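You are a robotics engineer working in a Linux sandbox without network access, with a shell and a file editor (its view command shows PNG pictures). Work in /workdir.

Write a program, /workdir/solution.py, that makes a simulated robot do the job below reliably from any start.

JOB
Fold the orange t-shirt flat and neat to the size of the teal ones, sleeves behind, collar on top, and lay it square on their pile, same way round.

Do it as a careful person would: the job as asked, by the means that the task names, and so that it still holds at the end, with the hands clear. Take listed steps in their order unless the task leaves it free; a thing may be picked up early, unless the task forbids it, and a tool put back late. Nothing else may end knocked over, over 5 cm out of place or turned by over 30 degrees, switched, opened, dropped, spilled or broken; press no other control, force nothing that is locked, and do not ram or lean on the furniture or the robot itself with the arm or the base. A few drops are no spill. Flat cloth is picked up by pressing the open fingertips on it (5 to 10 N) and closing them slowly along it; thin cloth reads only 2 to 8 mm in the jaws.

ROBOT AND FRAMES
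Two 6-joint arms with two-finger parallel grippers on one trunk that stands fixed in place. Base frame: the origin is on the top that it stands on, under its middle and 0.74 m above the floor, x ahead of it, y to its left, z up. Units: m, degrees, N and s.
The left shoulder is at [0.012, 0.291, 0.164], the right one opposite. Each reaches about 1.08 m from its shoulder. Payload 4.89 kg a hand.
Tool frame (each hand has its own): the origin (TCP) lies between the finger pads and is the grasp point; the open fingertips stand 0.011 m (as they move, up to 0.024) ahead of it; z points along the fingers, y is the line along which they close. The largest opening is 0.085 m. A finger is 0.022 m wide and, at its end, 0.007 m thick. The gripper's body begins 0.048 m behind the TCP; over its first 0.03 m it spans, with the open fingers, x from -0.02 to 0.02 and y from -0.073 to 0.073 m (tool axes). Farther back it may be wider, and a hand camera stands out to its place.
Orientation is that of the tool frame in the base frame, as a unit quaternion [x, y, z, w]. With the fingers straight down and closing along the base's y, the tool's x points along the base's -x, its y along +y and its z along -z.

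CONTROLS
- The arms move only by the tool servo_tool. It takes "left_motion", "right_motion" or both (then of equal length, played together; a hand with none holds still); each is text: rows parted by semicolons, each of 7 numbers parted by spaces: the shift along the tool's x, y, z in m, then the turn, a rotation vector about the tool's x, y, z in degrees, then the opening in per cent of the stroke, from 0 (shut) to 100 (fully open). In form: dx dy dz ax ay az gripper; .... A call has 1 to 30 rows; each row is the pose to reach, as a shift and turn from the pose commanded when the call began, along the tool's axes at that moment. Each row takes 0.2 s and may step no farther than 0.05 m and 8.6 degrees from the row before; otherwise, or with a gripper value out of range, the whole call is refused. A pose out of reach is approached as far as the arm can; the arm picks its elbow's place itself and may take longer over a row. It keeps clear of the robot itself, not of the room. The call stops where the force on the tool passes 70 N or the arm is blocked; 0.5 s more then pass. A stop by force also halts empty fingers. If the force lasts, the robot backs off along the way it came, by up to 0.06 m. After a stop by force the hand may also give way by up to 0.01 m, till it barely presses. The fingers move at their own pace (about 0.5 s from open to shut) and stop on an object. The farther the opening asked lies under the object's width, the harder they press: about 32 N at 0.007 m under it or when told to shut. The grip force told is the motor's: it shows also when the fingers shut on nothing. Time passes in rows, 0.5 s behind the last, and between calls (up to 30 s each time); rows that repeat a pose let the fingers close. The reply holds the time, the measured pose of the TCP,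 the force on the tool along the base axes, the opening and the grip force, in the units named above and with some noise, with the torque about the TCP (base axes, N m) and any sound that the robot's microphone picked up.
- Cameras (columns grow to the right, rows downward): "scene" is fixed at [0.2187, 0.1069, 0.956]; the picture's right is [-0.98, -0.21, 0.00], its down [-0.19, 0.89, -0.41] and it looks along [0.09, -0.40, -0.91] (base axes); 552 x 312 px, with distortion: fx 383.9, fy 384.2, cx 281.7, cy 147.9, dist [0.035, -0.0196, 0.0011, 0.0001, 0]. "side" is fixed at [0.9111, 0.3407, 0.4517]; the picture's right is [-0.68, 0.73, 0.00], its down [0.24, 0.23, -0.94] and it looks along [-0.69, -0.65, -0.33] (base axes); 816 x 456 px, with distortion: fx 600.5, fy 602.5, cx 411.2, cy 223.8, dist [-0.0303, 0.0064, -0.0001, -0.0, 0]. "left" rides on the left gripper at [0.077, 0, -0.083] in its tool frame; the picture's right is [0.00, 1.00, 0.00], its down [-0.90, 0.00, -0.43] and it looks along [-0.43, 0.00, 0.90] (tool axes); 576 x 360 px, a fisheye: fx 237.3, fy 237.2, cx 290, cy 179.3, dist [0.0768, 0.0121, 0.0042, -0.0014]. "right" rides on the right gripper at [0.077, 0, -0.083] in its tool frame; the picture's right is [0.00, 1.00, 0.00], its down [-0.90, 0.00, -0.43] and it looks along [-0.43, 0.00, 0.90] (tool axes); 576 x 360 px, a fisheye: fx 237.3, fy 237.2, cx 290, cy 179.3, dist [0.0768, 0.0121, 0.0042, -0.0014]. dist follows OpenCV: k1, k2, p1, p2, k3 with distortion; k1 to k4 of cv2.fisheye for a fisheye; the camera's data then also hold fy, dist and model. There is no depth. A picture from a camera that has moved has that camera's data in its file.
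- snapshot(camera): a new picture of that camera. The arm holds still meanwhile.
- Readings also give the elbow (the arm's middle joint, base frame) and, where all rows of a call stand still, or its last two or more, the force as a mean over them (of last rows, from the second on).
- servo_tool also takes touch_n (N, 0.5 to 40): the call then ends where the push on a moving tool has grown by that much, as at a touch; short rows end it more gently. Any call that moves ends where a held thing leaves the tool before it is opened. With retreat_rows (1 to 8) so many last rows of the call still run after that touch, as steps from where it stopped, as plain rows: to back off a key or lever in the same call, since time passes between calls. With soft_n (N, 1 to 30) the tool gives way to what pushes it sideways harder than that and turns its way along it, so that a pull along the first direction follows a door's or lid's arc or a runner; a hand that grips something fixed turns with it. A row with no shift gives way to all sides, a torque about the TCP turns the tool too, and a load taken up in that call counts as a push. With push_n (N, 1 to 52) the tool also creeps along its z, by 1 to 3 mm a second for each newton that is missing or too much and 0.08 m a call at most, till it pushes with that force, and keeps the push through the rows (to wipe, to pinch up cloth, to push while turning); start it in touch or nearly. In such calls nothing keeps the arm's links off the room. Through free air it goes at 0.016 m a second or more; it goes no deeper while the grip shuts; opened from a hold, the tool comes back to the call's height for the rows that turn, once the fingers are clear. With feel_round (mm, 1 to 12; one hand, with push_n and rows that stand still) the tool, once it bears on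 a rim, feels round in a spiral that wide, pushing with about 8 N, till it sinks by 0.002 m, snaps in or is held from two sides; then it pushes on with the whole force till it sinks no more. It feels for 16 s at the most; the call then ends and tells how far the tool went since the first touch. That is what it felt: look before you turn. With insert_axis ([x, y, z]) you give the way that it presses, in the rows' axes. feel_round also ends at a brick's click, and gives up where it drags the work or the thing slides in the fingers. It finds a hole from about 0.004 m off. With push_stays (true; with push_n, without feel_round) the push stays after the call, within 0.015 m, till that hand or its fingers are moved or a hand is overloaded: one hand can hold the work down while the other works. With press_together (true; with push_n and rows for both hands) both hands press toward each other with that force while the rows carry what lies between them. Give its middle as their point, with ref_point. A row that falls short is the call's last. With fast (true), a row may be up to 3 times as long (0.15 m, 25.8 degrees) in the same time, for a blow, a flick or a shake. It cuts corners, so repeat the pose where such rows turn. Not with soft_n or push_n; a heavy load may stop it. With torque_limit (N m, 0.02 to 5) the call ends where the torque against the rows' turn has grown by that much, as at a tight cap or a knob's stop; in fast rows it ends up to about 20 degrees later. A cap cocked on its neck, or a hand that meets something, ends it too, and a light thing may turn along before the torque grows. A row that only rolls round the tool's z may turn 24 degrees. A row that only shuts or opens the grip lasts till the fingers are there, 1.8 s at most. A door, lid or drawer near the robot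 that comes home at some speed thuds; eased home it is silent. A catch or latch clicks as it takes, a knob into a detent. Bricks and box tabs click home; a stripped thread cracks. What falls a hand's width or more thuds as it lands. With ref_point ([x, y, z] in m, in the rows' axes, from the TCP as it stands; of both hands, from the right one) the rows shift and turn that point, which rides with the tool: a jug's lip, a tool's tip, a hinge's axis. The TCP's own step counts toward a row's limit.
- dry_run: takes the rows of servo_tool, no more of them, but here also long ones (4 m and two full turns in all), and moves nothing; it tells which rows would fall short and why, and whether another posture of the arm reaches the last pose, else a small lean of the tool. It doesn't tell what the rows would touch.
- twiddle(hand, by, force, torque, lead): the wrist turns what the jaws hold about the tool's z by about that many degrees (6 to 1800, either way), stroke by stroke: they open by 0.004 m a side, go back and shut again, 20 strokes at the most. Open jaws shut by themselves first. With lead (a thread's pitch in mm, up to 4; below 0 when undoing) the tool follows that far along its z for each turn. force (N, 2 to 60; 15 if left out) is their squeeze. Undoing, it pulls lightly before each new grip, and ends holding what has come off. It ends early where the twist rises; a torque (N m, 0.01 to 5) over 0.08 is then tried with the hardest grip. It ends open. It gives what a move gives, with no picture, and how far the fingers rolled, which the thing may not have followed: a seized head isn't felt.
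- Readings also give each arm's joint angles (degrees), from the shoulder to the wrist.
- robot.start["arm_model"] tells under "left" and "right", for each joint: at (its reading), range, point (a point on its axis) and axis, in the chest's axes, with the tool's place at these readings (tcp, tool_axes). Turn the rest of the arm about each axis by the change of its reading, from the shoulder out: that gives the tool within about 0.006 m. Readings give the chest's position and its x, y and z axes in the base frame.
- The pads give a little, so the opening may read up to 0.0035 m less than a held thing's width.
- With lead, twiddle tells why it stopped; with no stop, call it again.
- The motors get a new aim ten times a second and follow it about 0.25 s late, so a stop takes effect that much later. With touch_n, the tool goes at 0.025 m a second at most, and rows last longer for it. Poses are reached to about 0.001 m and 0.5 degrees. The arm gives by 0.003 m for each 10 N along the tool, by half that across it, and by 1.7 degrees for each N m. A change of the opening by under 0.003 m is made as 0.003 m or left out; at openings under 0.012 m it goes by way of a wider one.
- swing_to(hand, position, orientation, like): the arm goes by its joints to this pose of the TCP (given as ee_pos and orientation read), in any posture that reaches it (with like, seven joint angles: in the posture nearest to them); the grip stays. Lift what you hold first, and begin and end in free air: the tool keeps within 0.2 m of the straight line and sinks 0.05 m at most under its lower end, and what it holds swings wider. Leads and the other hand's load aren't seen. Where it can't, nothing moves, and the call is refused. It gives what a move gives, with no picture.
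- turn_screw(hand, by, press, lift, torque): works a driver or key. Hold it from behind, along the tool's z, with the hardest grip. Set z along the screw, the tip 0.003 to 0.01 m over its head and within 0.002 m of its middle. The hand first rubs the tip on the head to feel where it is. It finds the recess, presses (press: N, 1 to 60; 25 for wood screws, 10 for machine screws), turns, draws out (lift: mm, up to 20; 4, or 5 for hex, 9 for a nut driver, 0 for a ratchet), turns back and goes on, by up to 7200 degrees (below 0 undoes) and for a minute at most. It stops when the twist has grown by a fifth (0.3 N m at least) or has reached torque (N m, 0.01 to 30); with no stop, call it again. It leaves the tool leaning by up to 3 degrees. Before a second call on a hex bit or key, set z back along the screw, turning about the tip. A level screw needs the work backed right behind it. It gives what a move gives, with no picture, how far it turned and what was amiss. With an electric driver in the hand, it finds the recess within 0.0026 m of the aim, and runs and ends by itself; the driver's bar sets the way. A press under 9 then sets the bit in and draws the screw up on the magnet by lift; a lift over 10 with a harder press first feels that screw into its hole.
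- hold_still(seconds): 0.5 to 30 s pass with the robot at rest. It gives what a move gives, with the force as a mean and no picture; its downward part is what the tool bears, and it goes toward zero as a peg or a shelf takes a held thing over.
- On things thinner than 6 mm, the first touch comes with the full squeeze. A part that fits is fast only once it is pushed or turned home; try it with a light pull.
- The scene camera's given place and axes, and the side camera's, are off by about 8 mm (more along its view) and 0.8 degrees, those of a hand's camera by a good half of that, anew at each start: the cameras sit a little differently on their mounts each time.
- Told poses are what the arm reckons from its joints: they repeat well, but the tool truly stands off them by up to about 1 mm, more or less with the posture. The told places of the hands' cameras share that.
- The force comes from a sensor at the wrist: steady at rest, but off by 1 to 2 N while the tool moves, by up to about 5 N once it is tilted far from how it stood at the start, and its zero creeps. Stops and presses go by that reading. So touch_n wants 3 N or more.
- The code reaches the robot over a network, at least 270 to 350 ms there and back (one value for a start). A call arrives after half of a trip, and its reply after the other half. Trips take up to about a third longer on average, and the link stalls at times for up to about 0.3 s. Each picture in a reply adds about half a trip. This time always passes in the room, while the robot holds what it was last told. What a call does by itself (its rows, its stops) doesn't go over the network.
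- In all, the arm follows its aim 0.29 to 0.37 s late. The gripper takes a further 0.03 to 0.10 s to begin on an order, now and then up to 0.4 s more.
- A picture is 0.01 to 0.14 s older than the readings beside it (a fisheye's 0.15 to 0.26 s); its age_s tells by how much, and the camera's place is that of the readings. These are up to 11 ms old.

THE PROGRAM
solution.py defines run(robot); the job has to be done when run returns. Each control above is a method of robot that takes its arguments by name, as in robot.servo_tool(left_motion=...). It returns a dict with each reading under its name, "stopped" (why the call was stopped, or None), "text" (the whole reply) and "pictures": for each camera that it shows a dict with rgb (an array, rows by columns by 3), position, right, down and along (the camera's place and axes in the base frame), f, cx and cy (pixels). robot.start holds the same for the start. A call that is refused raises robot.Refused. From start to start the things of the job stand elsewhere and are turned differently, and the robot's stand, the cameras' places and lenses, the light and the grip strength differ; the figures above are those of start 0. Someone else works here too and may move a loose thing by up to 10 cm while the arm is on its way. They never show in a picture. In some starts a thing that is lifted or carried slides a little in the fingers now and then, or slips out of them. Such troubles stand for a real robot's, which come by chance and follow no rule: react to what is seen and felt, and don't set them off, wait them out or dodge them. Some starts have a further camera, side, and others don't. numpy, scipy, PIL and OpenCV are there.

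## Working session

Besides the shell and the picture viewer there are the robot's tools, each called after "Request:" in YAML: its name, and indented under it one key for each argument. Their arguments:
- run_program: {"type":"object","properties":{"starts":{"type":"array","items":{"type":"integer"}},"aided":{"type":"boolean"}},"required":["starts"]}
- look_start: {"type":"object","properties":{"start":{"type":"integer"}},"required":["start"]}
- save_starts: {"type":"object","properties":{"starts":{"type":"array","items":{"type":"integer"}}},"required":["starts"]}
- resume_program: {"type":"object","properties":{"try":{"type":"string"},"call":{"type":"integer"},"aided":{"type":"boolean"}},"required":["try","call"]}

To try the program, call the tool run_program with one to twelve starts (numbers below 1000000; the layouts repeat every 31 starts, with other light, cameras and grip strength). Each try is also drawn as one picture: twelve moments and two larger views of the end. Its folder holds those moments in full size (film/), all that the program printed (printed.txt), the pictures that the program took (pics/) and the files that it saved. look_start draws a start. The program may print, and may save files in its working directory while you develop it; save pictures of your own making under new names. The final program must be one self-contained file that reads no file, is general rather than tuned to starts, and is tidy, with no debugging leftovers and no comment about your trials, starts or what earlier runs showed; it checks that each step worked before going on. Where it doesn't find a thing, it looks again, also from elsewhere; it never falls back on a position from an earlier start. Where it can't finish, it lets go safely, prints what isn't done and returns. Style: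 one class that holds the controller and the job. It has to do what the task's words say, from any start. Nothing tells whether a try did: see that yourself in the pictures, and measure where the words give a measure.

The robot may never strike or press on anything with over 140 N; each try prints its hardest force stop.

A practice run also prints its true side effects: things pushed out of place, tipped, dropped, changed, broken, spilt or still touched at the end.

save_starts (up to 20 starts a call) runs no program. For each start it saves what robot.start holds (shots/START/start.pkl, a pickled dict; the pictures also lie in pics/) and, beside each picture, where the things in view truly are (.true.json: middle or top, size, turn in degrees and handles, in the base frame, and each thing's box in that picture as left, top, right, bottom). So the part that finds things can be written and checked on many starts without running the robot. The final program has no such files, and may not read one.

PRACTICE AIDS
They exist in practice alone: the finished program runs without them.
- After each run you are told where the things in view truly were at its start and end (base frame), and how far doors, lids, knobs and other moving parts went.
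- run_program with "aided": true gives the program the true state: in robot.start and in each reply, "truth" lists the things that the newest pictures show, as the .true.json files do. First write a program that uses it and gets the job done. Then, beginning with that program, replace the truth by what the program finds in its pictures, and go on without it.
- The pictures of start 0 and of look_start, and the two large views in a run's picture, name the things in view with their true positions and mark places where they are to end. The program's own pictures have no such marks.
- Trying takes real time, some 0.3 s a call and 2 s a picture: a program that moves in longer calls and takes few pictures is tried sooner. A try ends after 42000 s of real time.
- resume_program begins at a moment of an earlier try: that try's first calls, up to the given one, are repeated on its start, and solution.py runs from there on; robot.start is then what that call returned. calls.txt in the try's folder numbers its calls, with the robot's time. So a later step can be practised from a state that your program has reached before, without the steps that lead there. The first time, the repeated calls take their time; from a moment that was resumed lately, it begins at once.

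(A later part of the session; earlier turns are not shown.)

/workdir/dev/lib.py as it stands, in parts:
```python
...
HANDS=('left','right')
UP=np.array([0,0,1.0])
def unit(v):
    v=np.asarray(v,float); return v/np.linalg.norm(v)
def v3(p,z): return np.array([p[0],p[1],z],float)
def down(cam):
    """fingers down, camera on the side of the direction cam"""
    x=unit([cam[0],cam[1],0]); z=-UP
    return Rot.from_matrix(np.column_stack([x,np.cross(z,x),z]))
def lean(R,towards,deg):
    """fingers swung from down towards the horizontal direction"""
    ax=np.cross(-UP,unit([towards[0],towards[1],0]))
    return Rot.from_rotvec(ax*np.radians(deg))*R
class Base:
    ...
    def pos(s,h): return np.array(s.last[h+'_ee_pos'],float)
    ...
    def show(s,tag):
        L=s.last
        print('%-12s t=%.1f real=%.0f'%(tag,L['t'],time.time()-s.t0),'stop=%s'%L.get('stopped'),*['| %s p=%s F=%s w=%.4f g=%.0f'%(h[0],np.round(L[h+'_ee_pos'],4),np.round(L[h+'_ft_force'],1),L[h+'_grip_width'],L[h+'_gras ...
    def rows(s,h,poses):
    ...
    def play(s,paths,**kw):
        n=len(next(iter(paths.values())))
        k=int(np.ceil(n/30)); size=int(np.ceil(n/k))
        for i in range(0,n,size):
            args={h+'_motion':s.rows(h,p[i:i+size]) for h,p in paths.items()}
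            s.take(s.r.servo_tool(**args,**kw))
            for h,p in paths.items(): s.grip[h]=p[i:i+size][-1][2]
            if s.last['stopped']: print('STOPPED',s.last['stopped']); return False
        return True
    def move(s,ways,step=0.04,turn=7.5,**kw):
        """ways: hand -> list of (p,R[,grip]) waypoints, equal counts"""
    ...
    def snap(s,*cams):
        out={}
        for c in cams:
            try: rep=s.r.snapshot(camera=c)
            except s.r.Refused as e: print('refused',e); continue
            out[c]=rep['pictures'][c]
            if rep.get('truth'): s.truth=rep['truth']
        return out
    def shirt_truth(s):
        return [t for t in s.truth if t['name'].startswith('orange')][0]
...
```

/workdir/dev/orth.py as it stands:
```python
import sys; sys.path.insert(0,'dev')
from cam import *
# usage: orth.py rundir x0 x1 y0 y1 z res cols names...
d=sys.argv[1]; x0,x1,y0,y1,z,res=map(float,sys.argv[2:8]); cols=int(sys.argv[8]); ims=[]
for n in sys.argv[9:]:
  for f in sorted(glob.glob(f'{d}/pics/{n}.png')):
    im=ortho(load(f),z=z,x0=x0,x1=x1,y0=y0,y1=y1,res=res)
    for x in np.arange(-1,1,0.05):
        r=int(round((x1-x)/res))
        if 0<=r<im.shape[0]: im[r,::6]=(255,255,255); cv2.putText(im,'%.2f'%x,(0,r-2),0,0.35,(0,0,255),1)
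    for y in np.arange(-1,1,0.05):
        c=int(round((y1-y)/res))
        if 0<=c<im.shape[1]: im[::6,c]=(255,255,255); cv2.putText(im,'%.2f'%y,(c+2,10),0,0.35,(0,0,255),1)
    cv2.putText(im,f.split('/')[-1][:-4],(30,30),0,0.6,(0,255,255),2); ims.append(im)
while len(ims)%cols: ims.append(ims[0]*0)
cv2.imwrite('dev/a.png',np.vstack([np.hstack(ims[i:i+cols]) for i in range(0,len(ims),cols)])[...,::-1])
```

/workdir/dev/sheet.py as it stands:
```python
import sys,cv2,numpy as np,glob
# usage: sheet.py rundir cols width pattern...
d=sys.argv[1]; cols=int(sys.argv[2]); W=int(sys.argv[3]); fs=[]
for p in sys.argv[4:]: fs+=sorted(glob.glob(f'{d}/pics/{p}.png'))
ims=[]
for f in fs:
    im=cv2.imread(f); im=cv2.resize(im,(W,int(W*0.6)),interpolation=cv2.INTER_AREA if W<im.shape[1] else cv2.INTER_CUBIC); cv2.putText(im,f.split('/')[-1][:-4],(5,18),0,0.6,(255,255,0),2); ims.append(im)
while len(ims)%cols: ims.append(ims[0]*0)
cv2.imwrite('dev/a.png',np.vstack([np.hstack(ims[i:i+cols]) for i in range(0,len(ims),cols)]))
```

```bash
cd /workdir; cat >> dev/lib.py <<'E'
    def pinch2(s,P,R,opening=45,force=7,rows=10,zfrom=0.045,zto=0.015):
        s.move({h:[(v3(P[h],zfrom+0.06),R[h],opening),(v3(P[h],zfrom),R[h],opening)] for h in P})
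        for h in P:
            s.move({h:[(v3(P[h],zto),R[h],opening)]},step=0.005,touch_n=4); s.show('touch')
        s.play({h:[(s.pos(h),R[h],opening)]*2+[(s.pos(h),R[h],g) for g in np.linspace(opening,0,rows)]+[(s.pos(h),R[h],0)]*2 for h in P},push_n=force); s.show('pinch')
E
sed -i "s/'stop=%s'%L.get('stopped')/'stop=%s'%str(L.get('stopped'))[:12]/; s/print('STOPPED',s.last\['stopped'\])/print('STOPPED',s.last['stopped'][:110])/" dev/lib.py
cat > dev/e4.py <<'E'
def run(robot):
    s=Base(robot); s.show('start')
    X=np.array([1.0,0,0]); Y=np.array([0,1.0,0])
    R={'left':lean(down(-X),X,10),'right':lean(down(X),-X,10)}
    P={'left':np.array([0.345,-0.005,0]),'right':np.array([0.46,-0.005,0])}
    s.move({'left':[(np.array([0.33,0.12,0.2]),R['left'],45),(v3(P['left'],0.12),R['left'],45)],'right':[(np.array([0.48,-0.12,0.2]),R['right'],45),(v3(P['right'],0.12),R['right'],45)]},turn=8); s.show('over')
    s.pinch2(P,R); s.snap('left','right','side')
    s.move({h:[(v3(P[h],0.27),R[h],0)] for h in HANDS},step=0.025); s.show('up'); s.snap('left','right','side','scene'); print(s.shirt_truth())
    R2={h:lean(R[h],-Y,30) for h in HANDS}
    s.move({h:[(v3(P[h],0.26)-0.12*Y,R2[h],0),(v3(P[h],0.2)-0.03*Y,R2[h],0),(v3(P[h],0.04)+0.16*Y,R2[h],0),(v3(P[h],0.035)+0.18*Y,R2[h],0)] for h in HANDS},step=0.025); s.show('down'); s.snap('left','right','side')
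    s.move({h:[(s.pos(h),None,30),(s.pos(h),None,30),(s.pos(h)+0.03*Y,None,30),(s.pos(h)+0.05*Y+0.08*UP,None,30)] for h in HANDS},step=0.02); s.show('released')
    s.move({'left':[(np.array([0.36,0.25,0.22]),down(Y),100)],'right':[(np.array([0.44,-0.12,0.22]),down(-Y),100)]},turn=8); s.show('look')
    s.snap('left','right','side'); T=s.shirt_truth(); print(T)
E
cat dev/lib.py dev/e4.py > solution.py
```

```text
(no output)
```

Request:
resume_program:
  try: "005_start5"
  call: 38
  aided: true

```text
start 5: the program ran to its end; ended at 101 s after 22 calls; force stops 0; side effects: none; picture: runs/006_start5/film.png
truly, at the start (base frame, m): orange t-shirt middle [0.322, 0.004, 0.002], its own corners (two of the hem, then the upper outer ends) [[0.497, 0.229, 0.002], [0.164, 0.242, 0.002], [0.065, -0.1, 0.002], [0.568, -0.118, 0.002]], the middle of its top edge [0.314, -0.199, 0.002], 100% lying open; folded teal t-shirt middle [0.303, 0.432, 0.031], turned 77.0 degrees; folded teal t-shirt middle [0.307, 0.442, 0.01], turned 74.0 degrees
truly, at the end (base frame, m): orange t-shirt middle [0.413, 0.067, 0.017], its own corners (two of the hem, then the upper outer ends) [[0.475, -0.019, 0.004], [0.381, -0.021, 0.01], [0.435, 0.01, 0.031], [0.424, 0.006, 0.023]], the middle of its top edge [0.404, -0.032, 0.002], 27% lying open; folded teal t-shirt middle [0.303, 0.432, 0.031], turned 77.0 degrees; folded teal t-shirt middle [0.307, 0.442, 0.01], turned 74.0 degrees
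start        t=62.5 real=0 stop=None | l p=[0.3909 0.1769 0.2503] F=[-0.7 -0.2 -0.1] w=0.0852 g=0 | r p=[ 0.3903 -0.175   0.2499] F=[ 0.2  0.1 -0.1] w=0.0848 g=0
over         t=66.8 real=3 stop=None | l p=[ 0.3442 -0.0054  0.1195] F=[-1.2 -1.2  0.8] w=0.0389 g=0 | r p=[ 0.4598 -0.0049  0.1198] F=[ 0.4 -0.3  0.7] w=0.0379 g=0
STOPPED stopped in row 6 (left hand): the force on the tool changed by as much as was asked; the commanded pose now li
touch        t=70.5 real=20 stop=stopped in r | l p=[ 0.3454 -0.0052  0.0282] F=[-1.5 -0.5  3.2] w=0.0389 g=0 | r p=[ 0.4596 -0.0054  0.0456] F=[-0.2 -0.2  0.5] w=0.0379 g=0
STOPPED stopped in row 6 (right hand): the force on the tool changed by as much as was asked; the commanded pose now l
touch        t=72.5 real=35 stop=stopped in r | l p=[ 0.3454 -0.0052  0.0286] F=[-1.4 -0.6  2.5] w=0.0389 g=0 | r p=[ 0.46   -0.0051  0.0286] F=[-0.1  0.1  3.2] w=0.0379 g=0
pinch        t=81.3 real=150 stop=None | l p=[ 0.3459 -0.0056  0.0302] F=[-1.8 -0.7  6.7] w=0.0065 g=11 | r p=[ 0.4603 -0.0049  0.0291] F=[-0.3 -0.4  6.5] w=0.0043 g=9
up           t=85.7 real=207 stop=None | l p=[ 0.3449 -0.0037  0.2671] F=[-1.3 -0.7  0.3] w=0.0060 g=10 | r p=[ 0.4591 -0.0046  0.2676] F=[ 0.9 -0.1  0. ] w=0.0040 g=7
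{'name': 'orange t-shirt', 'centre': [0.409, -0.006, 0.145], 'corners': [[0.314, -0.044, 0.059], [0.466, -0.086, 0.069], [0.487, 0.052, 0.051], [0.348, 0.048, 0.046]], 'top_z': 0.26, 'own_corners': [[0.459, 0.023, 0.029], [0.37, 0.009, 0.033], [0.446, -0.026, 0.102], [0.432, -0.022, 0.109]], 'lies_open': 0.11, 'neck': [0.41, -0.034, 0.041]}
down         t=92.7 real=281 stop=None | l p=[0.344  0.1733 0.0342] F=[ 0.8  0.9 -0.2] w=0.0048 g=28 | r p=[0.4622 0.1736 0.0341] F=[0.5 0.4 1.1] w=0.0036 g=7
released     t=96.0 real=316 stop=None | l p=[0.344  0.1837 0.034 ] F=[ 0.3  1.1 -1.2] w=0.0260 g=0 | r p=[0.4615 0.1884 0.0341] F=[1.  0.6 0.7] w=0.0260 g=0
look         t=99.5 real=331 stop=None | l p=[0.3595 0.2512 0.2203] F=[ 0.  -0.6 -0.3] w=0.0852 g=0 | r p=[ 0.4401 -0.1198  0.2212] F=[0.2 0.  0. ] w=0.0852 g=0
{'name': 'orange t-shirt', 'centre': [0.413, 0.067, 0.017], 'corners': [[0.32, 0.172, 0.013], [0.308, -0.026, 0.019], [0.516, -0.014, 0.025], [0.482, 0.161, 0.007]], 'top_z': 0.046, 'own_corners': [[0.475, -0.019, 0.004], [0.381, -0.021, 0.01], [0.435, 0.01, 0.031], [0.424, 0.006, 0.023]], 'lies_open': 0.27, 'neck': [0.404, -0.032, 0.002]}
```

```bash
cd /workdir; tail -23 runs/006_start5/calls.txt | tr '\n' ';'; python3 dev/sheet.py runs/006_start5 4 480 '*'
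```

```text
38 62.5 s servo_tool;39 66.8 s servo_tool;40 68.4 s servo_tool;41 70.5 s servo_tool;42 72.5 s servo_tool;43 81.3 s servo_tool;44 81.6 s snapshot;45 82.1 s snapshot;46 82.6 s snapshot;47 85.7 s servo_tool;48 86.0 s snapshot;49 86.5 s snapshot;50 87.0 s snapshot;51 87.5 s snapshot;52 92.7 s servo_tool;53 93.0 s snapshot;54 93.5 s snapshot;55 94.0 s snapshot;56 96.0 s servo_tool;57 99.5 s servo_tool;58 99.9 s snapshot;59 100.3 s snapshot;60 100.8 s snapshot;
```

View /workdir/dev/a.png

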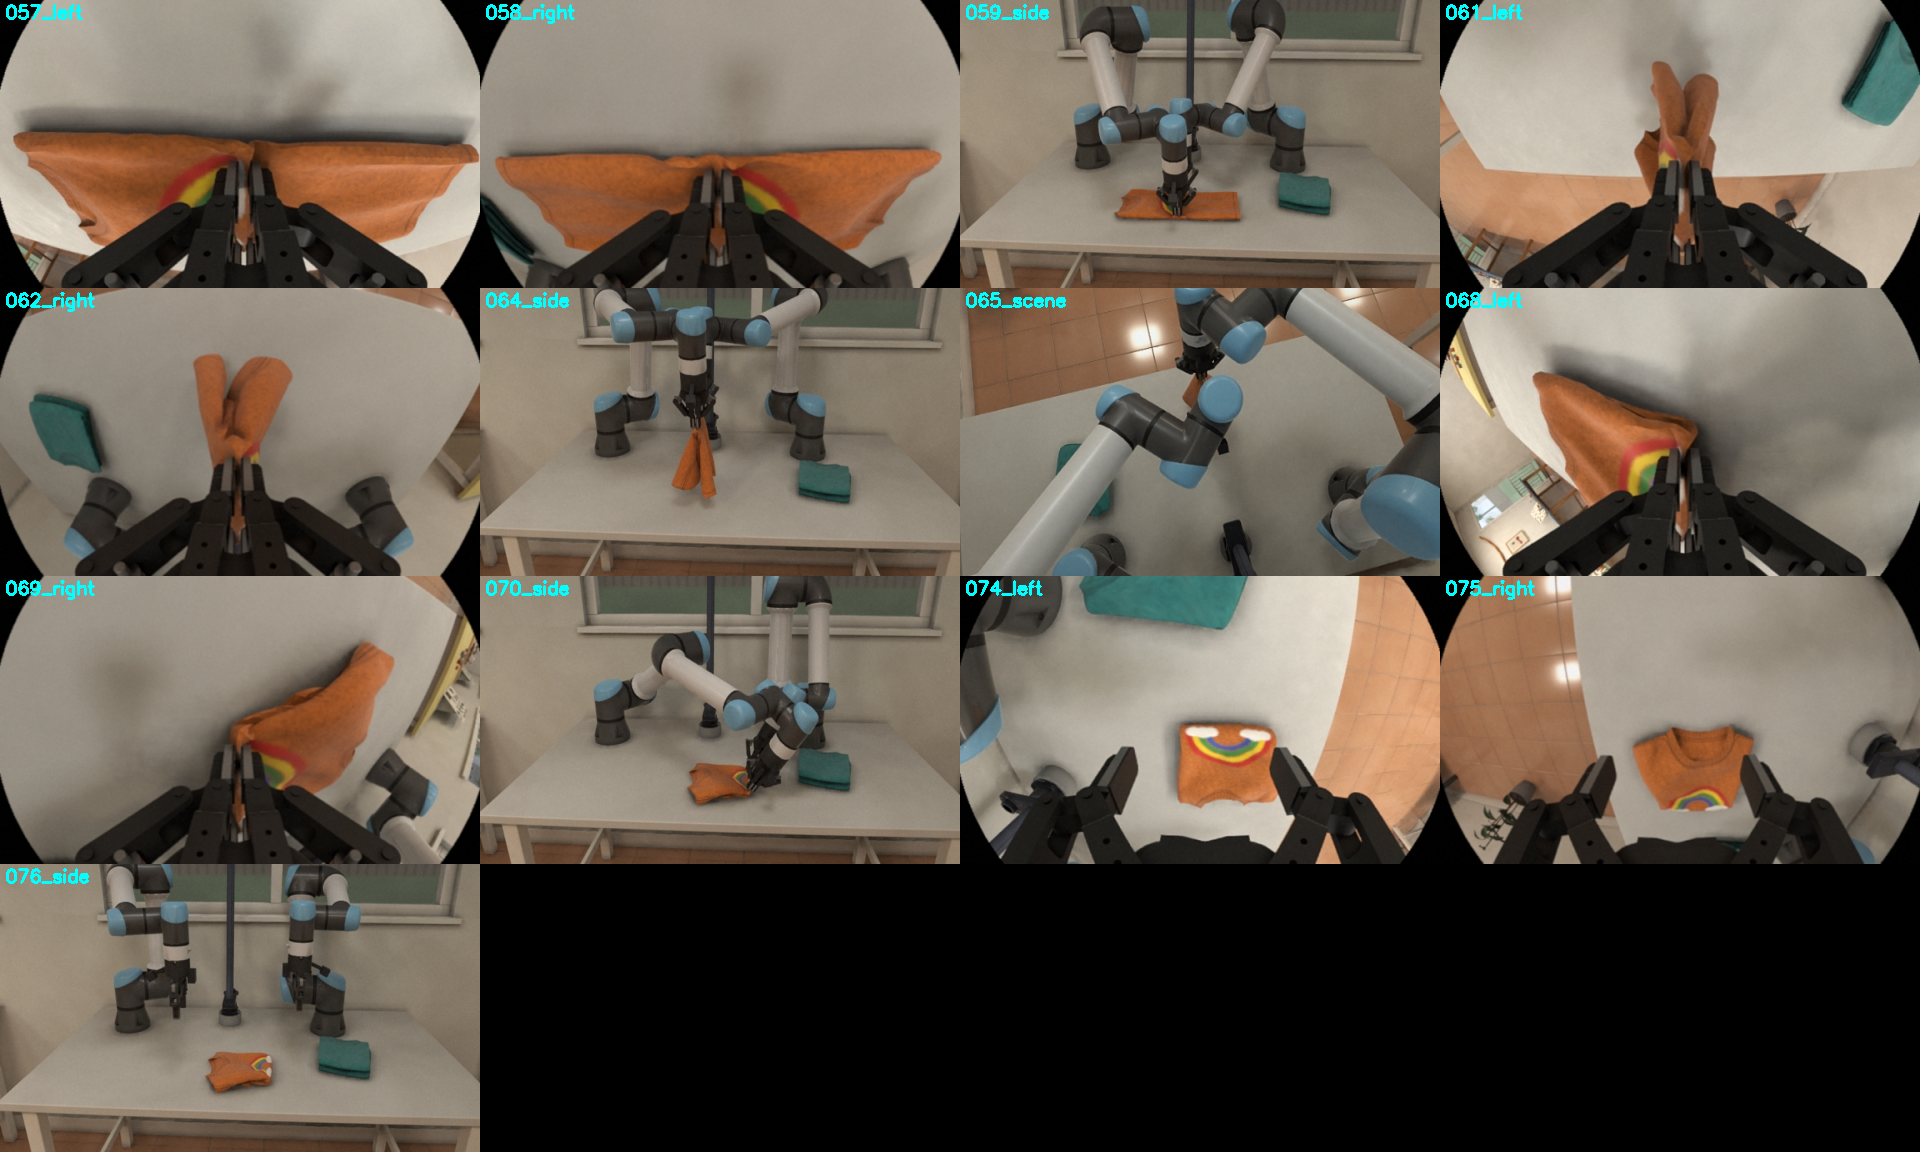

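```bash
cd /workdir; python3 dev/orth.py runs/006_start5 0.27 0.56 -0.09 0.23 0.02 0.0005 2 074* 075*; python3 -c "
import cv2,numpy as np
a=cv2.imread('dev/a.png')
b=[cv2.resize(cv2.imread('runs/006_start5/pics/064_side.png')[200:400,270:470],(427,427),interpolation=cv2.INTER_CUBIC),cv2.resize(cv2.imread('runs/006_start5/pics/076_side.png')[270:420,330:480],(427,427),interpolation=cv2.INTER_CUBIC),cv2.resize(cv2.imread('runs/006_start5/pics/069_right.png')[60:310,250:500],(426,427),interpolation=cv2.INTER_CUBIC)]
cv2.imwrite('dev/a.png',np.vstack([a[:,:1280],np.hstack(b)]))"
```

```text
(no output)
```

View /workdir/dev/a.png

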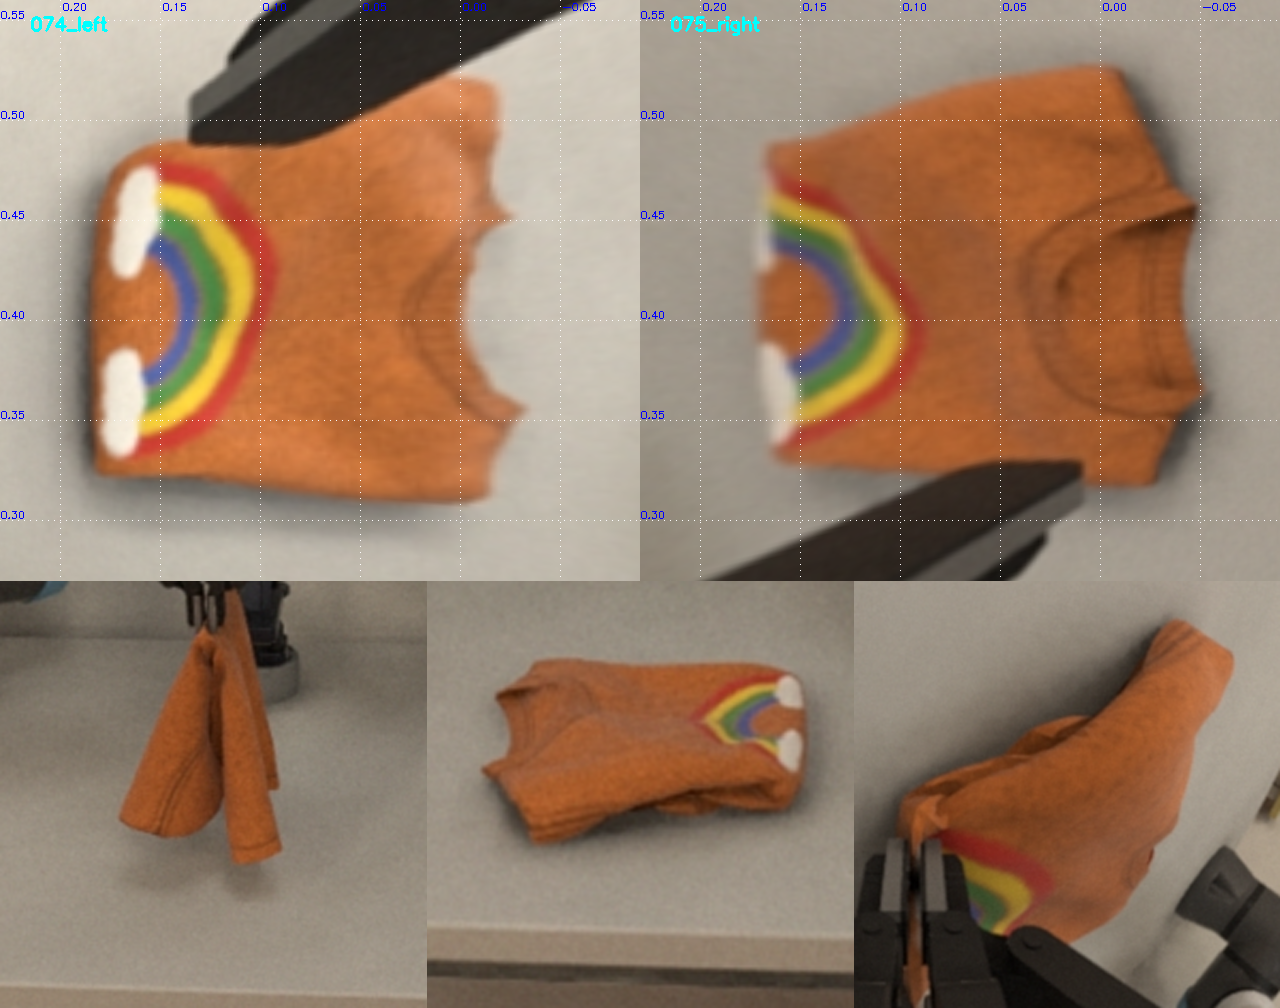

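```bash
cd /workdir; cat > dev/e5.py <<'E'
def run(robot):
    s=Base(robot); s.show('start')
    X=np.array([1.0,0,0]); Y=np.array([0,1.0,0])
    R={'right':down(X)}; P={'right':np.array([0.405,0.163,0])}; h='right'
    s.move({'left':[(np.array([0.5,0.5,0.2]),lean(down(Y),-Y,40),100)],'right':[(v3(P[h],0.15),R[h],60)]},turn=8); s.show('over')
    s.pinch2(P,R,opening=60,zfrom=0.055,rows=6); s.snap('right','left')
    s.move({h:[(v3(P[h],0.1)-0.03*Y,R[h],0),(v3(P[h],0.27)-0.2*Y,R[h],0)]},step=0.03); s.show('up'); s.snap('left','right','side'); print(s.shirt_truth())
    R2=lean(R[h],-Y,30)
    s.move({h:[(v3(P[h],0.25)-0.24*Y,R2,0),(v3(P[h],0.04)-0.01*Y,R2,0),(v3(P[h],0.035)+0.005*Y,R2,0)]},step=0.03); s.show('down'); s.snap('left','right')
    s.move({h:[(s.pos(h),None,40),(s.pos(h),None,40),(s.pos(h)+0.03*Y+0.05*UP,None,40),(np.array([0.42,0.06,0.2]),down(X),100)]},step=0.03); s.show('released')
    s.snap('left','right','side'); T=s.shirt_truth(); print(T)
E
cat dev/lib.py dev/e5.py > solution.py
```

```text
(no output)
```

Request:
resume_program:
  try: "006_start5"
  call: 57
  aided: true

```text
start 5: the program ran to its end; ended at 127 s after 17 calls; force stops 0; side effects: none; picture: runs/007_start5/film.png
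truly, at the start (base frame, m): orange t-shirt middle [0.322, 0.004, 0.002], its own corners (two of the hem, then the upper outer ends) [[0.497, 0.229, 0.002], [0.164, 0.242, 0.002], [0.065, -0.1, 0.002], [0.568, -0.118, 0.002]], the middle of its top edge [0.314, -0.199, 0.002], 100% lying open; folded teal t-shirt middle [0.303, 0.432, 0.031], turned 77.0 degrees; folded teal t-shirt middle [0.307, 0.442, 0.01], turned 74.0 degrees
truly, at the end (base frame, m): orange t-shirt middle [0.403, 0.064, 0.016], its own corners (two of the hem, then the upper outer ends) [[0.417, 0.014, 0.002], [0.374, -0.028, 0.007], [0.432, 0.018, 0.035], [0.464, -0.036, 0.001]], the middle of its top edge [0.388, -0.029, 0.011], 28% lying open; folded teal t-shirt middle [0.303, 0.432, 0.031], turned 77.0 degrees; folded teal t-shirt middle [0.307, 0.442, 0.01], turned 74.0 degrees
start        t=99.5 real=0 stop=None | l p=[0.3596 0.251  0.2203] F=[ 0.  -0.6 -0.3] w=0.0852 g=0 | r p=[ 0.4402 -0.1197  0.221 ] F=[0.2 0.  0. ] w=0.0852 g=0
over         t=102.9 real=2 stop=None | l p=[0.5    0.5007 0.2005] F=[ 1.   2.3 -2.3] w=0.0852 g=0 | r p=[0.4048 0.1634 0.1488] F=[ 0.2 -0.1  0.3] w=0.0516 g=0
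STOPPED stopped in row 8 (right hand): the force on the tool changed by as much as was asked; the commanded pose now l
touch        t=106.9 real=18 stop=stopped in r | l p=[0.4998 0.5003 0.2005] F=[ 1.1  2.1 -2.4] w=0.0852 g=0 | r p=[0.4059 0.1638 0.0254] F=[0.3 0.1 2.9] w=0.0516 g=0
pinch        t=110.8 real=64 stop=None | l p=[0.4998 0.5003 0.2006] F=[ 0.9  1.8 -2.2] w=0.0852 g=0 | r p=[0.4059 0.1631 0.0282] F=[ 0.1 -0.7  8.1] w=0.0040 g=29
up           t=115.1 real=119 stop=None | l p=[0.4999 0.5003 0.2005] F=[ 0.8  2.1 -2.4] w=0.0852 g=0 | r p=[ 0.4049 -0.0386  0.2667] F=[ 0.5  0.2 -0.6] w=0.0040 g=28
{'name': 'orange t-shirt', 'centre': [0.404, -0.039, 0.145], 'corners': [[0.309, -0.071, 0.075], [0.509, -0.086, 0.07], [0.512, -0.055, 0.059], [0.338, 0.001, 0.236]], 'top_z': 0.266, 'own_corners': [[0.416, 0.005, 0.014], [0.385, -0.036, 0.045], [0.419, -0.072, 0.104], [0.447, -0.04, 0.036]], 'lies_open': 0.12, 'neck': [0.397, -0.053, 0.053]}
down         t=120.9 real=177 stop=None | l p=[0.4998 0.5004 0.2005] F=[ 0.9  2.2 -2.4] w=0.0852 g=0 | r p=[0.4047 0.169  0.035 ] F=[0.3 0.6 0.2] w=0.0040 g=29
released     t=125.2 real=201 stop=None | l p=[0.4998 0.5004 0.2003] F=[ 1.4  2.  -2.1] w=0.0852 g=0 | r p=[0.42   0.0598 0.1999] F=[ 0.8  0.3 -0.1] w=0.0852 g=0
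{'name': 'orange t-shirt', 'centre': [0.403, 0.064, 0.016], 'corners': [[0.292, -0.012, 0.014], [0.542, -0.006, 0.007], [0.46, 0.154, 0.008], [0.332, 0.18, 0.004]], 'top_z': 0.044, 'own_corners': [[0.417, 0.014, 0.002], [0.374, -0.028, 0.007], [0.432, 0.018, 0.035], [0.464, -0.036, 0.001]], 'lies_open': 0.28, 'neck': [0.388, -0.029, 0.011]}
```

```bash
cd /workdir; python3 dev/sheet.py runs/007_start5 4 480 '*'
```

```text
(no output)
```

View /workdir/dev/a.png

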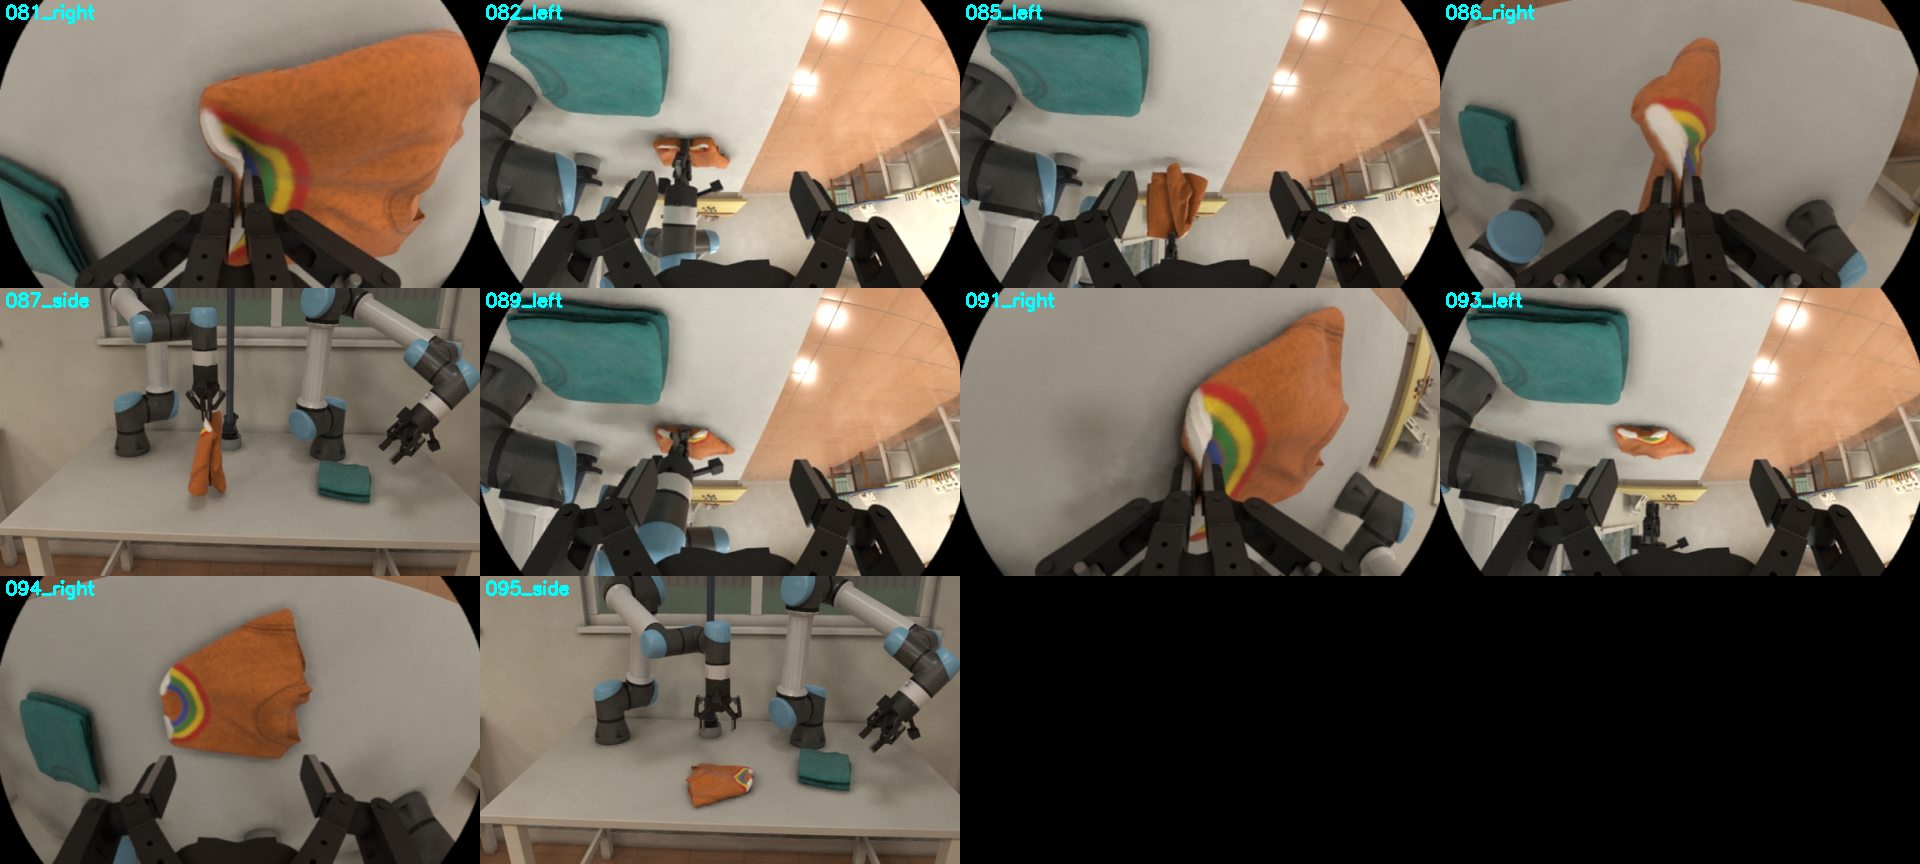

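```bash
cd /workdir; ls runs dev; cat runs/007_start5/calls.txt | tail -18 | tr '\n' ';'
```

```text
dev:
a.png
cam.py
e1.py
e2.py
e3.py
e4.py
e5.py
kin.py
lib.py
m.py
m_left.png
m_scene.png
m_side.png
orth.py
sheet.py

runs:
002_start6
003_start5
004_start5
005_start5
006_start5
007_start5
57 99.5 s servo_tool;58 102.9 s servo_tool;59 104.4 s servo_tool;60 106.9 s servo_tool;61 110.8 s servo_tool;62 111.1 s snapshot;63 111.6 s snapshot;64 115.1 s servo_tool;65 115.4 s snapshot;66 115.9 s snapshot;67 116.4 s snapshot;68 120.9 s servo_tool;69 121.2 s snapshot;70 121.7 s snapshot;71 125.2 s servo_tool;72 125.5 s snapshot;73 126.0 s snapshot;74 126.5 s snapshot;
```

```bash
cd /workdir; cat > dev/e6.py <<'E'
def run(robot):
    s=Base(robot); T=s.shirt_truth()
    X=np.array([1.0,0,0]); Y=np.array([0,1.0,0])
    oc=np.array(T['own_corners']); o=(oc[0]+oc[1])/2; u=unit(v3(np.array(T['neck'])-o,0)); v=np.cross(UP,u)
    if v[0]<0: v=-v
    hem,top=('left','right') if u[1]<0 else ('right','left')
    R={hem:down(-u),top:down(u)}
    P={hem:v3(o+0.02*u+0.092*v,0),top:v3(o+0.405*u+0.092*v,0)}
    s.move({h:[(P[h]+UP*0.22,R[h],100)] for h in HANDS}); s.snap('left','right')
    s.pinch2(P,R,rows=6,zfrom=0.035)
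    yc=(P['left'][1]+P['right'][1])/2; X1=0.5; half=0.385/2
    y={'left':yc+half,'right':yc-half}
    R0={'left':down(Y),'right':down(-Y)}; R1={h:lean(R0[h],-X,45) for h in HANDS}
    s.move({h:[(P[h]+0.06*UP-0.015*v,R[h],0),(np.array([X1-0.25,y[h],0.205]),lean(R0[h],-X,30),0)] for h in HANDS},step=0.03); s.show('up'); s.snap('left','side')
    s.move({h:[(np.array([X1-0.035,y[h],0.032]),R1[h],0),(np.array([X1-0.015,y[h],0.028]),R1[h],0),(np.array([X1,y[h],0.028]),R1[h],0)] for h in HANDS},step=0.03); s.show('laid'); s.snap('left','right')
    s.move({h:[(s.pos(h)+0.006*UP,None,22),(s.pos(h)+0.006*UP,None,22),(s.pos(h)+0.012*UP+0.03*X,None,22),(s.pos(h)+0.07*UP+0.04*X,None,22),(np.array([0.37,y[h],0.22]),R0[h],100)] for h in HANDS}); s.show('released')
    s.snap('left','right','side'); T=s.shirt_truth(); print(T)
    oc=np.array(T['own_corners']); neck=np.array(T['neck']); near=min(oc[:2],key=lambda p:p[0]); u=Y*np.sign(u[1])
    P={hem:v3(near+0.0745*X+0.02*u,0),top:v3(neck-0.092*X-0.029*u,0)}; print(P)
    s.pinch2(P,R0,rows=6,zfrom=0.035)
    s.move({h:[(v3(P[h],0.06)+0.025*X,R0[h],0),(v3(P[h],0.185)+0.2*X,R0[h],0)] for h in HANDS},step=0.03); s.show('up'); s.snap('left','side'); print(s.shirt_truth())
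    R2={h:lean(R0[h],X,15) for h in HANDS}
    s.move({h:[(v3(P[h],0.034)+0.025*X,R2[h],0),(v3(P[h],0.03)+0.004*X,R2[h],0)] for h in HANDS},step=0.03); s.show('down'); s.snap('left','right')
    s.move({h:[(s.pos(h)+0.002*UP,None,22),(s.pos(h)+0.002*UP,None,22),(s.pos(h)+0.003*UP-0.015*X,None,22),(s.pos(h)+0.006*UP-0.03*X,None,22),(s.pos(h)+0.06*UP-0.03*X,None,22),(np.array([0.41,y[h]*0.8+0.2*yc,0.22]),R0[h],100)] for h in HANDS}); s.show('released')
    s.snap('left','right','side'); T=s.shirt_truth(); print(T)
E
cat dev/lib.py dev/e6.py > solution.py
```

```text
(no output)
```

Request:
run_program:
  starts: [17,6]
  aided: true

```text
start 17: the program ran to its end; ended at 60 s after 31 calls; force stops 0; side effects: rainbow tee is still touched; picture: runs/008_start17/film.png
truly, at the start (base frame, m): orange t-shirt middle [0.236, -0.086, 0.002], its own corners (two of the hem, then the upper outer ends) [[0.439, 0.114, 0.002], [0.111, 0.17, 0.002], [-0.032, -0.157, 0.003], [0.465, -0.241, 0.003]], the middle of its top edge [0.202, -0.286, 0.002], 100% lying open; folded teal t-shirt middle [0.307, 0.355, 0.031], turned 69.0 degrees; folded teal t-shirt middle [0.312, 0.359, 0.01], turned 67.0 degrees
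truly, at the end (base frame, m): orange t-shirt middle [0.405, -0.1, 0.007], its own corners (two of the hem, then the upper outer ends) [[0.404, 0.135, 0.002], [0.371, 0.126, 0.001], [0.475, -0.211, 0.005], [0.327, -0.215, 0.005]], the middle of its top edge [0.426, -0.296, 0.002], 48% lying open; folded teal t-shirt middle [0.307, 0.355, 0.031], turned 69.0 degrees; folded teal t-shirt middle [0.312, 0.359, 0.01], turned 67.0 degrees
t=31.6 real=358 stop=None | l p=[0.3701 0.1104 0.2203] F=[0.1 0.4 0. ] w=0.0853 g=0 | r p=[ 0.3701 -0.2754  0.2193] F=[-0.3  1.   0.6] w=0.0853 g=0
{'name': 'orange t-shirt', 'centre': [0.375, -0.103, 0.004], 'corners': [[0.243, 0.128, 0.002], [0.156, -0.219, 0.002], [0.496, -0.293, 0.01], [0.497, 0.125, 0.011]], 'top_z': 0.02, 'own_corners': [[0.43, 0.127, 0.002], [0.243, 0.128, 0.002], [0.156, -0.219, 0.002], [0.357, -0.215, 0.007]], 'lies_open': 0.78, 'neck': [0.408, -0.303, 0.002]}
{'left': array([0.3175, 0.108 , 0.    ]), 'right': array([ 0.316, -0.274,  0.   ])}
STOPPED stopped in row 4 (left hand): the force on the tool changed by as much as was asked; the commanded pose now li
touch        t=37.4 real=376 stop=stopped in r | l p=[0.3179 0.1079 0.0251] F=[ 0.1 -0.5  2.6] w=0.0384 g=1 | r p=[ 0.3161 -0.2746  0.0358] F=[-0.7  0.5  0.5] w=0.0388 g=0
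STOPPED stopped in row 5 (right hand): the force on the tool changed by as much as was asked; the commanded pose now l
touch        t=39.2 real=396 stop=stopped in r | l p=[0.3179 0.108  0.0254] F=[ 0.  -0.3  1.2] w=0.0384 g=0 | r p=[ 0.3167 -0.2745  0.025 ] F=[-0.3  0.9  2.4] w=0.0388 g=0
pinch        t=47.7 real=520 stop=None | l p=[0.3185 0.1077 0.0262] F=[-0.3 -0.3  4.3] w=0.0032 g=31 | r p=[ 0.3161 -0.2744  0.0266] F=[-1.7  1.   3.1] w=0.0044 g=4
up           t=50.8 real=561 stop=None | l p=[0.5169 0.1067 0.1834] F=[ 0.  -0.3 -0.4] w=0.0032 g=31 | r p=[ 0.5162 -0.275   0.1826] F=[-0.8  1.4 -0.7] w=0.0044 g=4
{'name': 'orange t-shirt', 'centre': [0.496, -0.103, 0.069], 'corners': [[0.353, -0.224, 0.003], [0.521, -0.319, 0.132], [0.524, 0.127, 0.15], [0.432, 0.13, 0.002]], 'top_z': 0.173, 'own_corners': [[0.432, 0.13, 0.002], [0.502, 0.124, 0.105], [0.5, -0.222, 0.015], [0.346, -0.216, 0.006]], 'lies_open': 0.36, 'neck': [0.514, -0.301, 0.078]}
down         t=54.8 real=608 stop=None | l p=[0.3217 0.1085 0.03  ] F=[ 0.6 -0.1  0.6] w=0.0032 g=31 | r p=[ 0.3385 -0.2744  0.0331] F=[-0.2  2.4  0.2] w=0.0044 g=3
released     t=57.7 real=639 stop=None | l p=[0.3065 0.1084 0.0328] F=[ 0.2 -0.2  0.4] w=0.0184 g=0 | r p=[ 0.3375 -0.275   0.0354] F=[-0.4  2.1  0. ] w=0.0184 g=0
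{'name': 'orange t-shirt', 'centre': [0.405, -0.1, 0.007], 'corners': [[0.31, 0.123, 0.008], [0.341, -0.294, 0.017], [0.496, -0.294, 0.009], [0.476, 0.132, 0.013]], 'top_z': 0.025, 'own_corners': [[0.404, 0.135, 0.002], [0.371, 0.126, 0.001], [0.475, -0.211, 0.005], [0.327, -0.215, 0.005]], 'lies_open': 0.48, 'neck': [0.426, -0.296, 0.002]}

start 6: the program ran to its end; ended at 49 s after 31 calls; force stops 0; side effects: rainbow tee is still touched; pressed on porch wall north with the arm or base; picture: runs/008_start6/film.png
truly, at the start (base frame, m): orange t-shirt middle [0.23, 0.081, 0.002], its own corners (two of the hem, then the upper outer ends) [[0.077, -0.16, 0.002], [0.409, -0.14, 0.002], [0.475, 0.21, 0.003], [-0.029, 0.181, 0.003]], the middle of its top edge [0.218, 0.284, 0.002], 100% lying open; folded teal t-shirt middle [0.282, -0.329, 0.031], turned -75.0 degrees; folded teal t-shirt middle [0.284, -0.331, 0.01], turned -78.0 degrees
truly, at the end (base frame, m): orange t-shirt middle [0.396, 0.084, 0.008], its own corners (two of the hem, then the upper outer ends) [[0.365, -0.145, 0.002], [0.38, -0.142, 0.001], [0.326, 0.204, 0.002], [0.452, 0.2, 0.006]], the middle of its top edge [0.411, 0.28, 0.002], 48% lying open; folded teal t-shirt middle [0.282, -0.329, 0.031], turned -75.0 degrees; folded teal t-shirt middle [0.284, -0.331, 0.01], turned -78.0 degrees
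sed     t=25.4 real=262 stop=stopped in r | l p=[0.518  0.2593 0.0419] F=[ 0.7 -0.4  1.6] w=0.0192 g=0 | r p=[ 0.514  -0.1264  0.0472] F=[-0.2  0.   3.2] w=0.0192 g=0
{'name': 'orange t-shirt', 'centre': [0.374, 0.085, 0.004], 'corners': [[0.502, -0.141, 0.005], [0.495, 0.273, 0.01], [0.152, 0.195, 0.002], [0.246, -0.15, 0.002]], 'top_z': 0.018, 'own_corners': [[0.246, -0.15, 0.002], [0.432, -0.144, 0.001], [0.369, 0.2, 0.012], [0.152, 0.195, 0.002]], 'lies_open': 0.8, 'neck': [0.398, 0.283, 0.002]}
{'right': array([ 0.3205, -0.13  ,  0.    ]), 'left': array([0.306, 0.254, 0.   ])}
STOPPED stopped in row 5 (right hand): the force on the tool changed by as much as was asked; the commanded pose now l
touch        t=31.9 real=289 stop=stopped in r | l p=[0.3059 0.2537 0.0344] F=[-0.2  0.   0.4] w=0.0384 g=0 | r p=[ 0.3207 -0.1296  0.0253] F=[-0.8  1.   3.1] w=0.0380 g=0
STOPPED stopped in row 4 (left hand): the force on the tool changed by as much as was asked; the commanded pose now li
touch        t=33.6 real=311 stop=stopped in r | l p=[0.306  0.2539 0.025 ] F=[ 0.2 -0.2  2.6] w=0.0384 g=0 | r p=[ 0.3206 -0.1296  0.0256] F=[-0.7  0.7  1.9] w=0.0380 g=0
pinch        t=37.3 real=370 stop=None | l p=[0.3061 0.2537 0.0264] F=[1.  0.4 5.8] w=0.0036 g=34 | r p=[ 0.3211 -0.1293  0.0265] F=[2.1 0.7 6. ] w=0.0032 g=35
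up           t=40.3 real=418 stop=None | l p=[0.5058 0.2538 0.1825] F=[-0.3 -0.4 -0.6] w=0.0036 g=34 | r p=[ 0.5202 -0.1289  0.1819] F=[-0.7  0.6  0.5] w=0.0032 g=35
{'name': 'orange t-shirt', 'centre': [0.492, 0.084, 0.07], 'corners': [[0.532, -0.141, 0.146], [0.509, 0.299, 0.134], [0.35, 0.203, 0.007], [0.424, -0.145, 0.002]], 'top_z': 0.172, 'own_corners': [[0.507, -0.148, 0.106], [0.424, -0.145, 0.002], [0.35, 0.203, 0.007], [0.481, 0.201, 0.028]], 'lies_open': 0.36, 'neck': [0.503, 0.283, 0.08]}
down         t=44.3 real=474 stop=None | l p=[0.3249 0.2549 0.0325] F=[ 0.5 -0.7  0.8] w=0.0036 g=34 | r p=[ 0.3257 -0.1289  0.0296] F=[0.7 1.8 1.5] w=0.0032 g=35
released     t=47.1 real=517 stop=None | l p=[0.3227 0.255  0.0343] F=[ 0.3 -0.1 -0.1] w=0.0189 g=0 | r p=[ 0.3101 -0.1289  0.032 ] F=[0.6 1.  0.3] w=0.0185 g=0
{'name': 'orange t-shirt', 'centre': [0.396, 0.084, 0.008], 'corners': [[0.461, 0.295, 0.011], [0.327, 0.274, 0.023], [0.308, -0.143, 0.018], [0.47, -0.149, 0.006]], 'top_z': 0.028, 'own_corners': [[0.365, -0.145, 0.002], [0.38, -0.142, 0.001], [0.326, 0.204, 0.002], [0.452, 0.2, 0.006]], 'lies_open': 0.48, 'neck': [0.411, 0.28, 0.002]}
```

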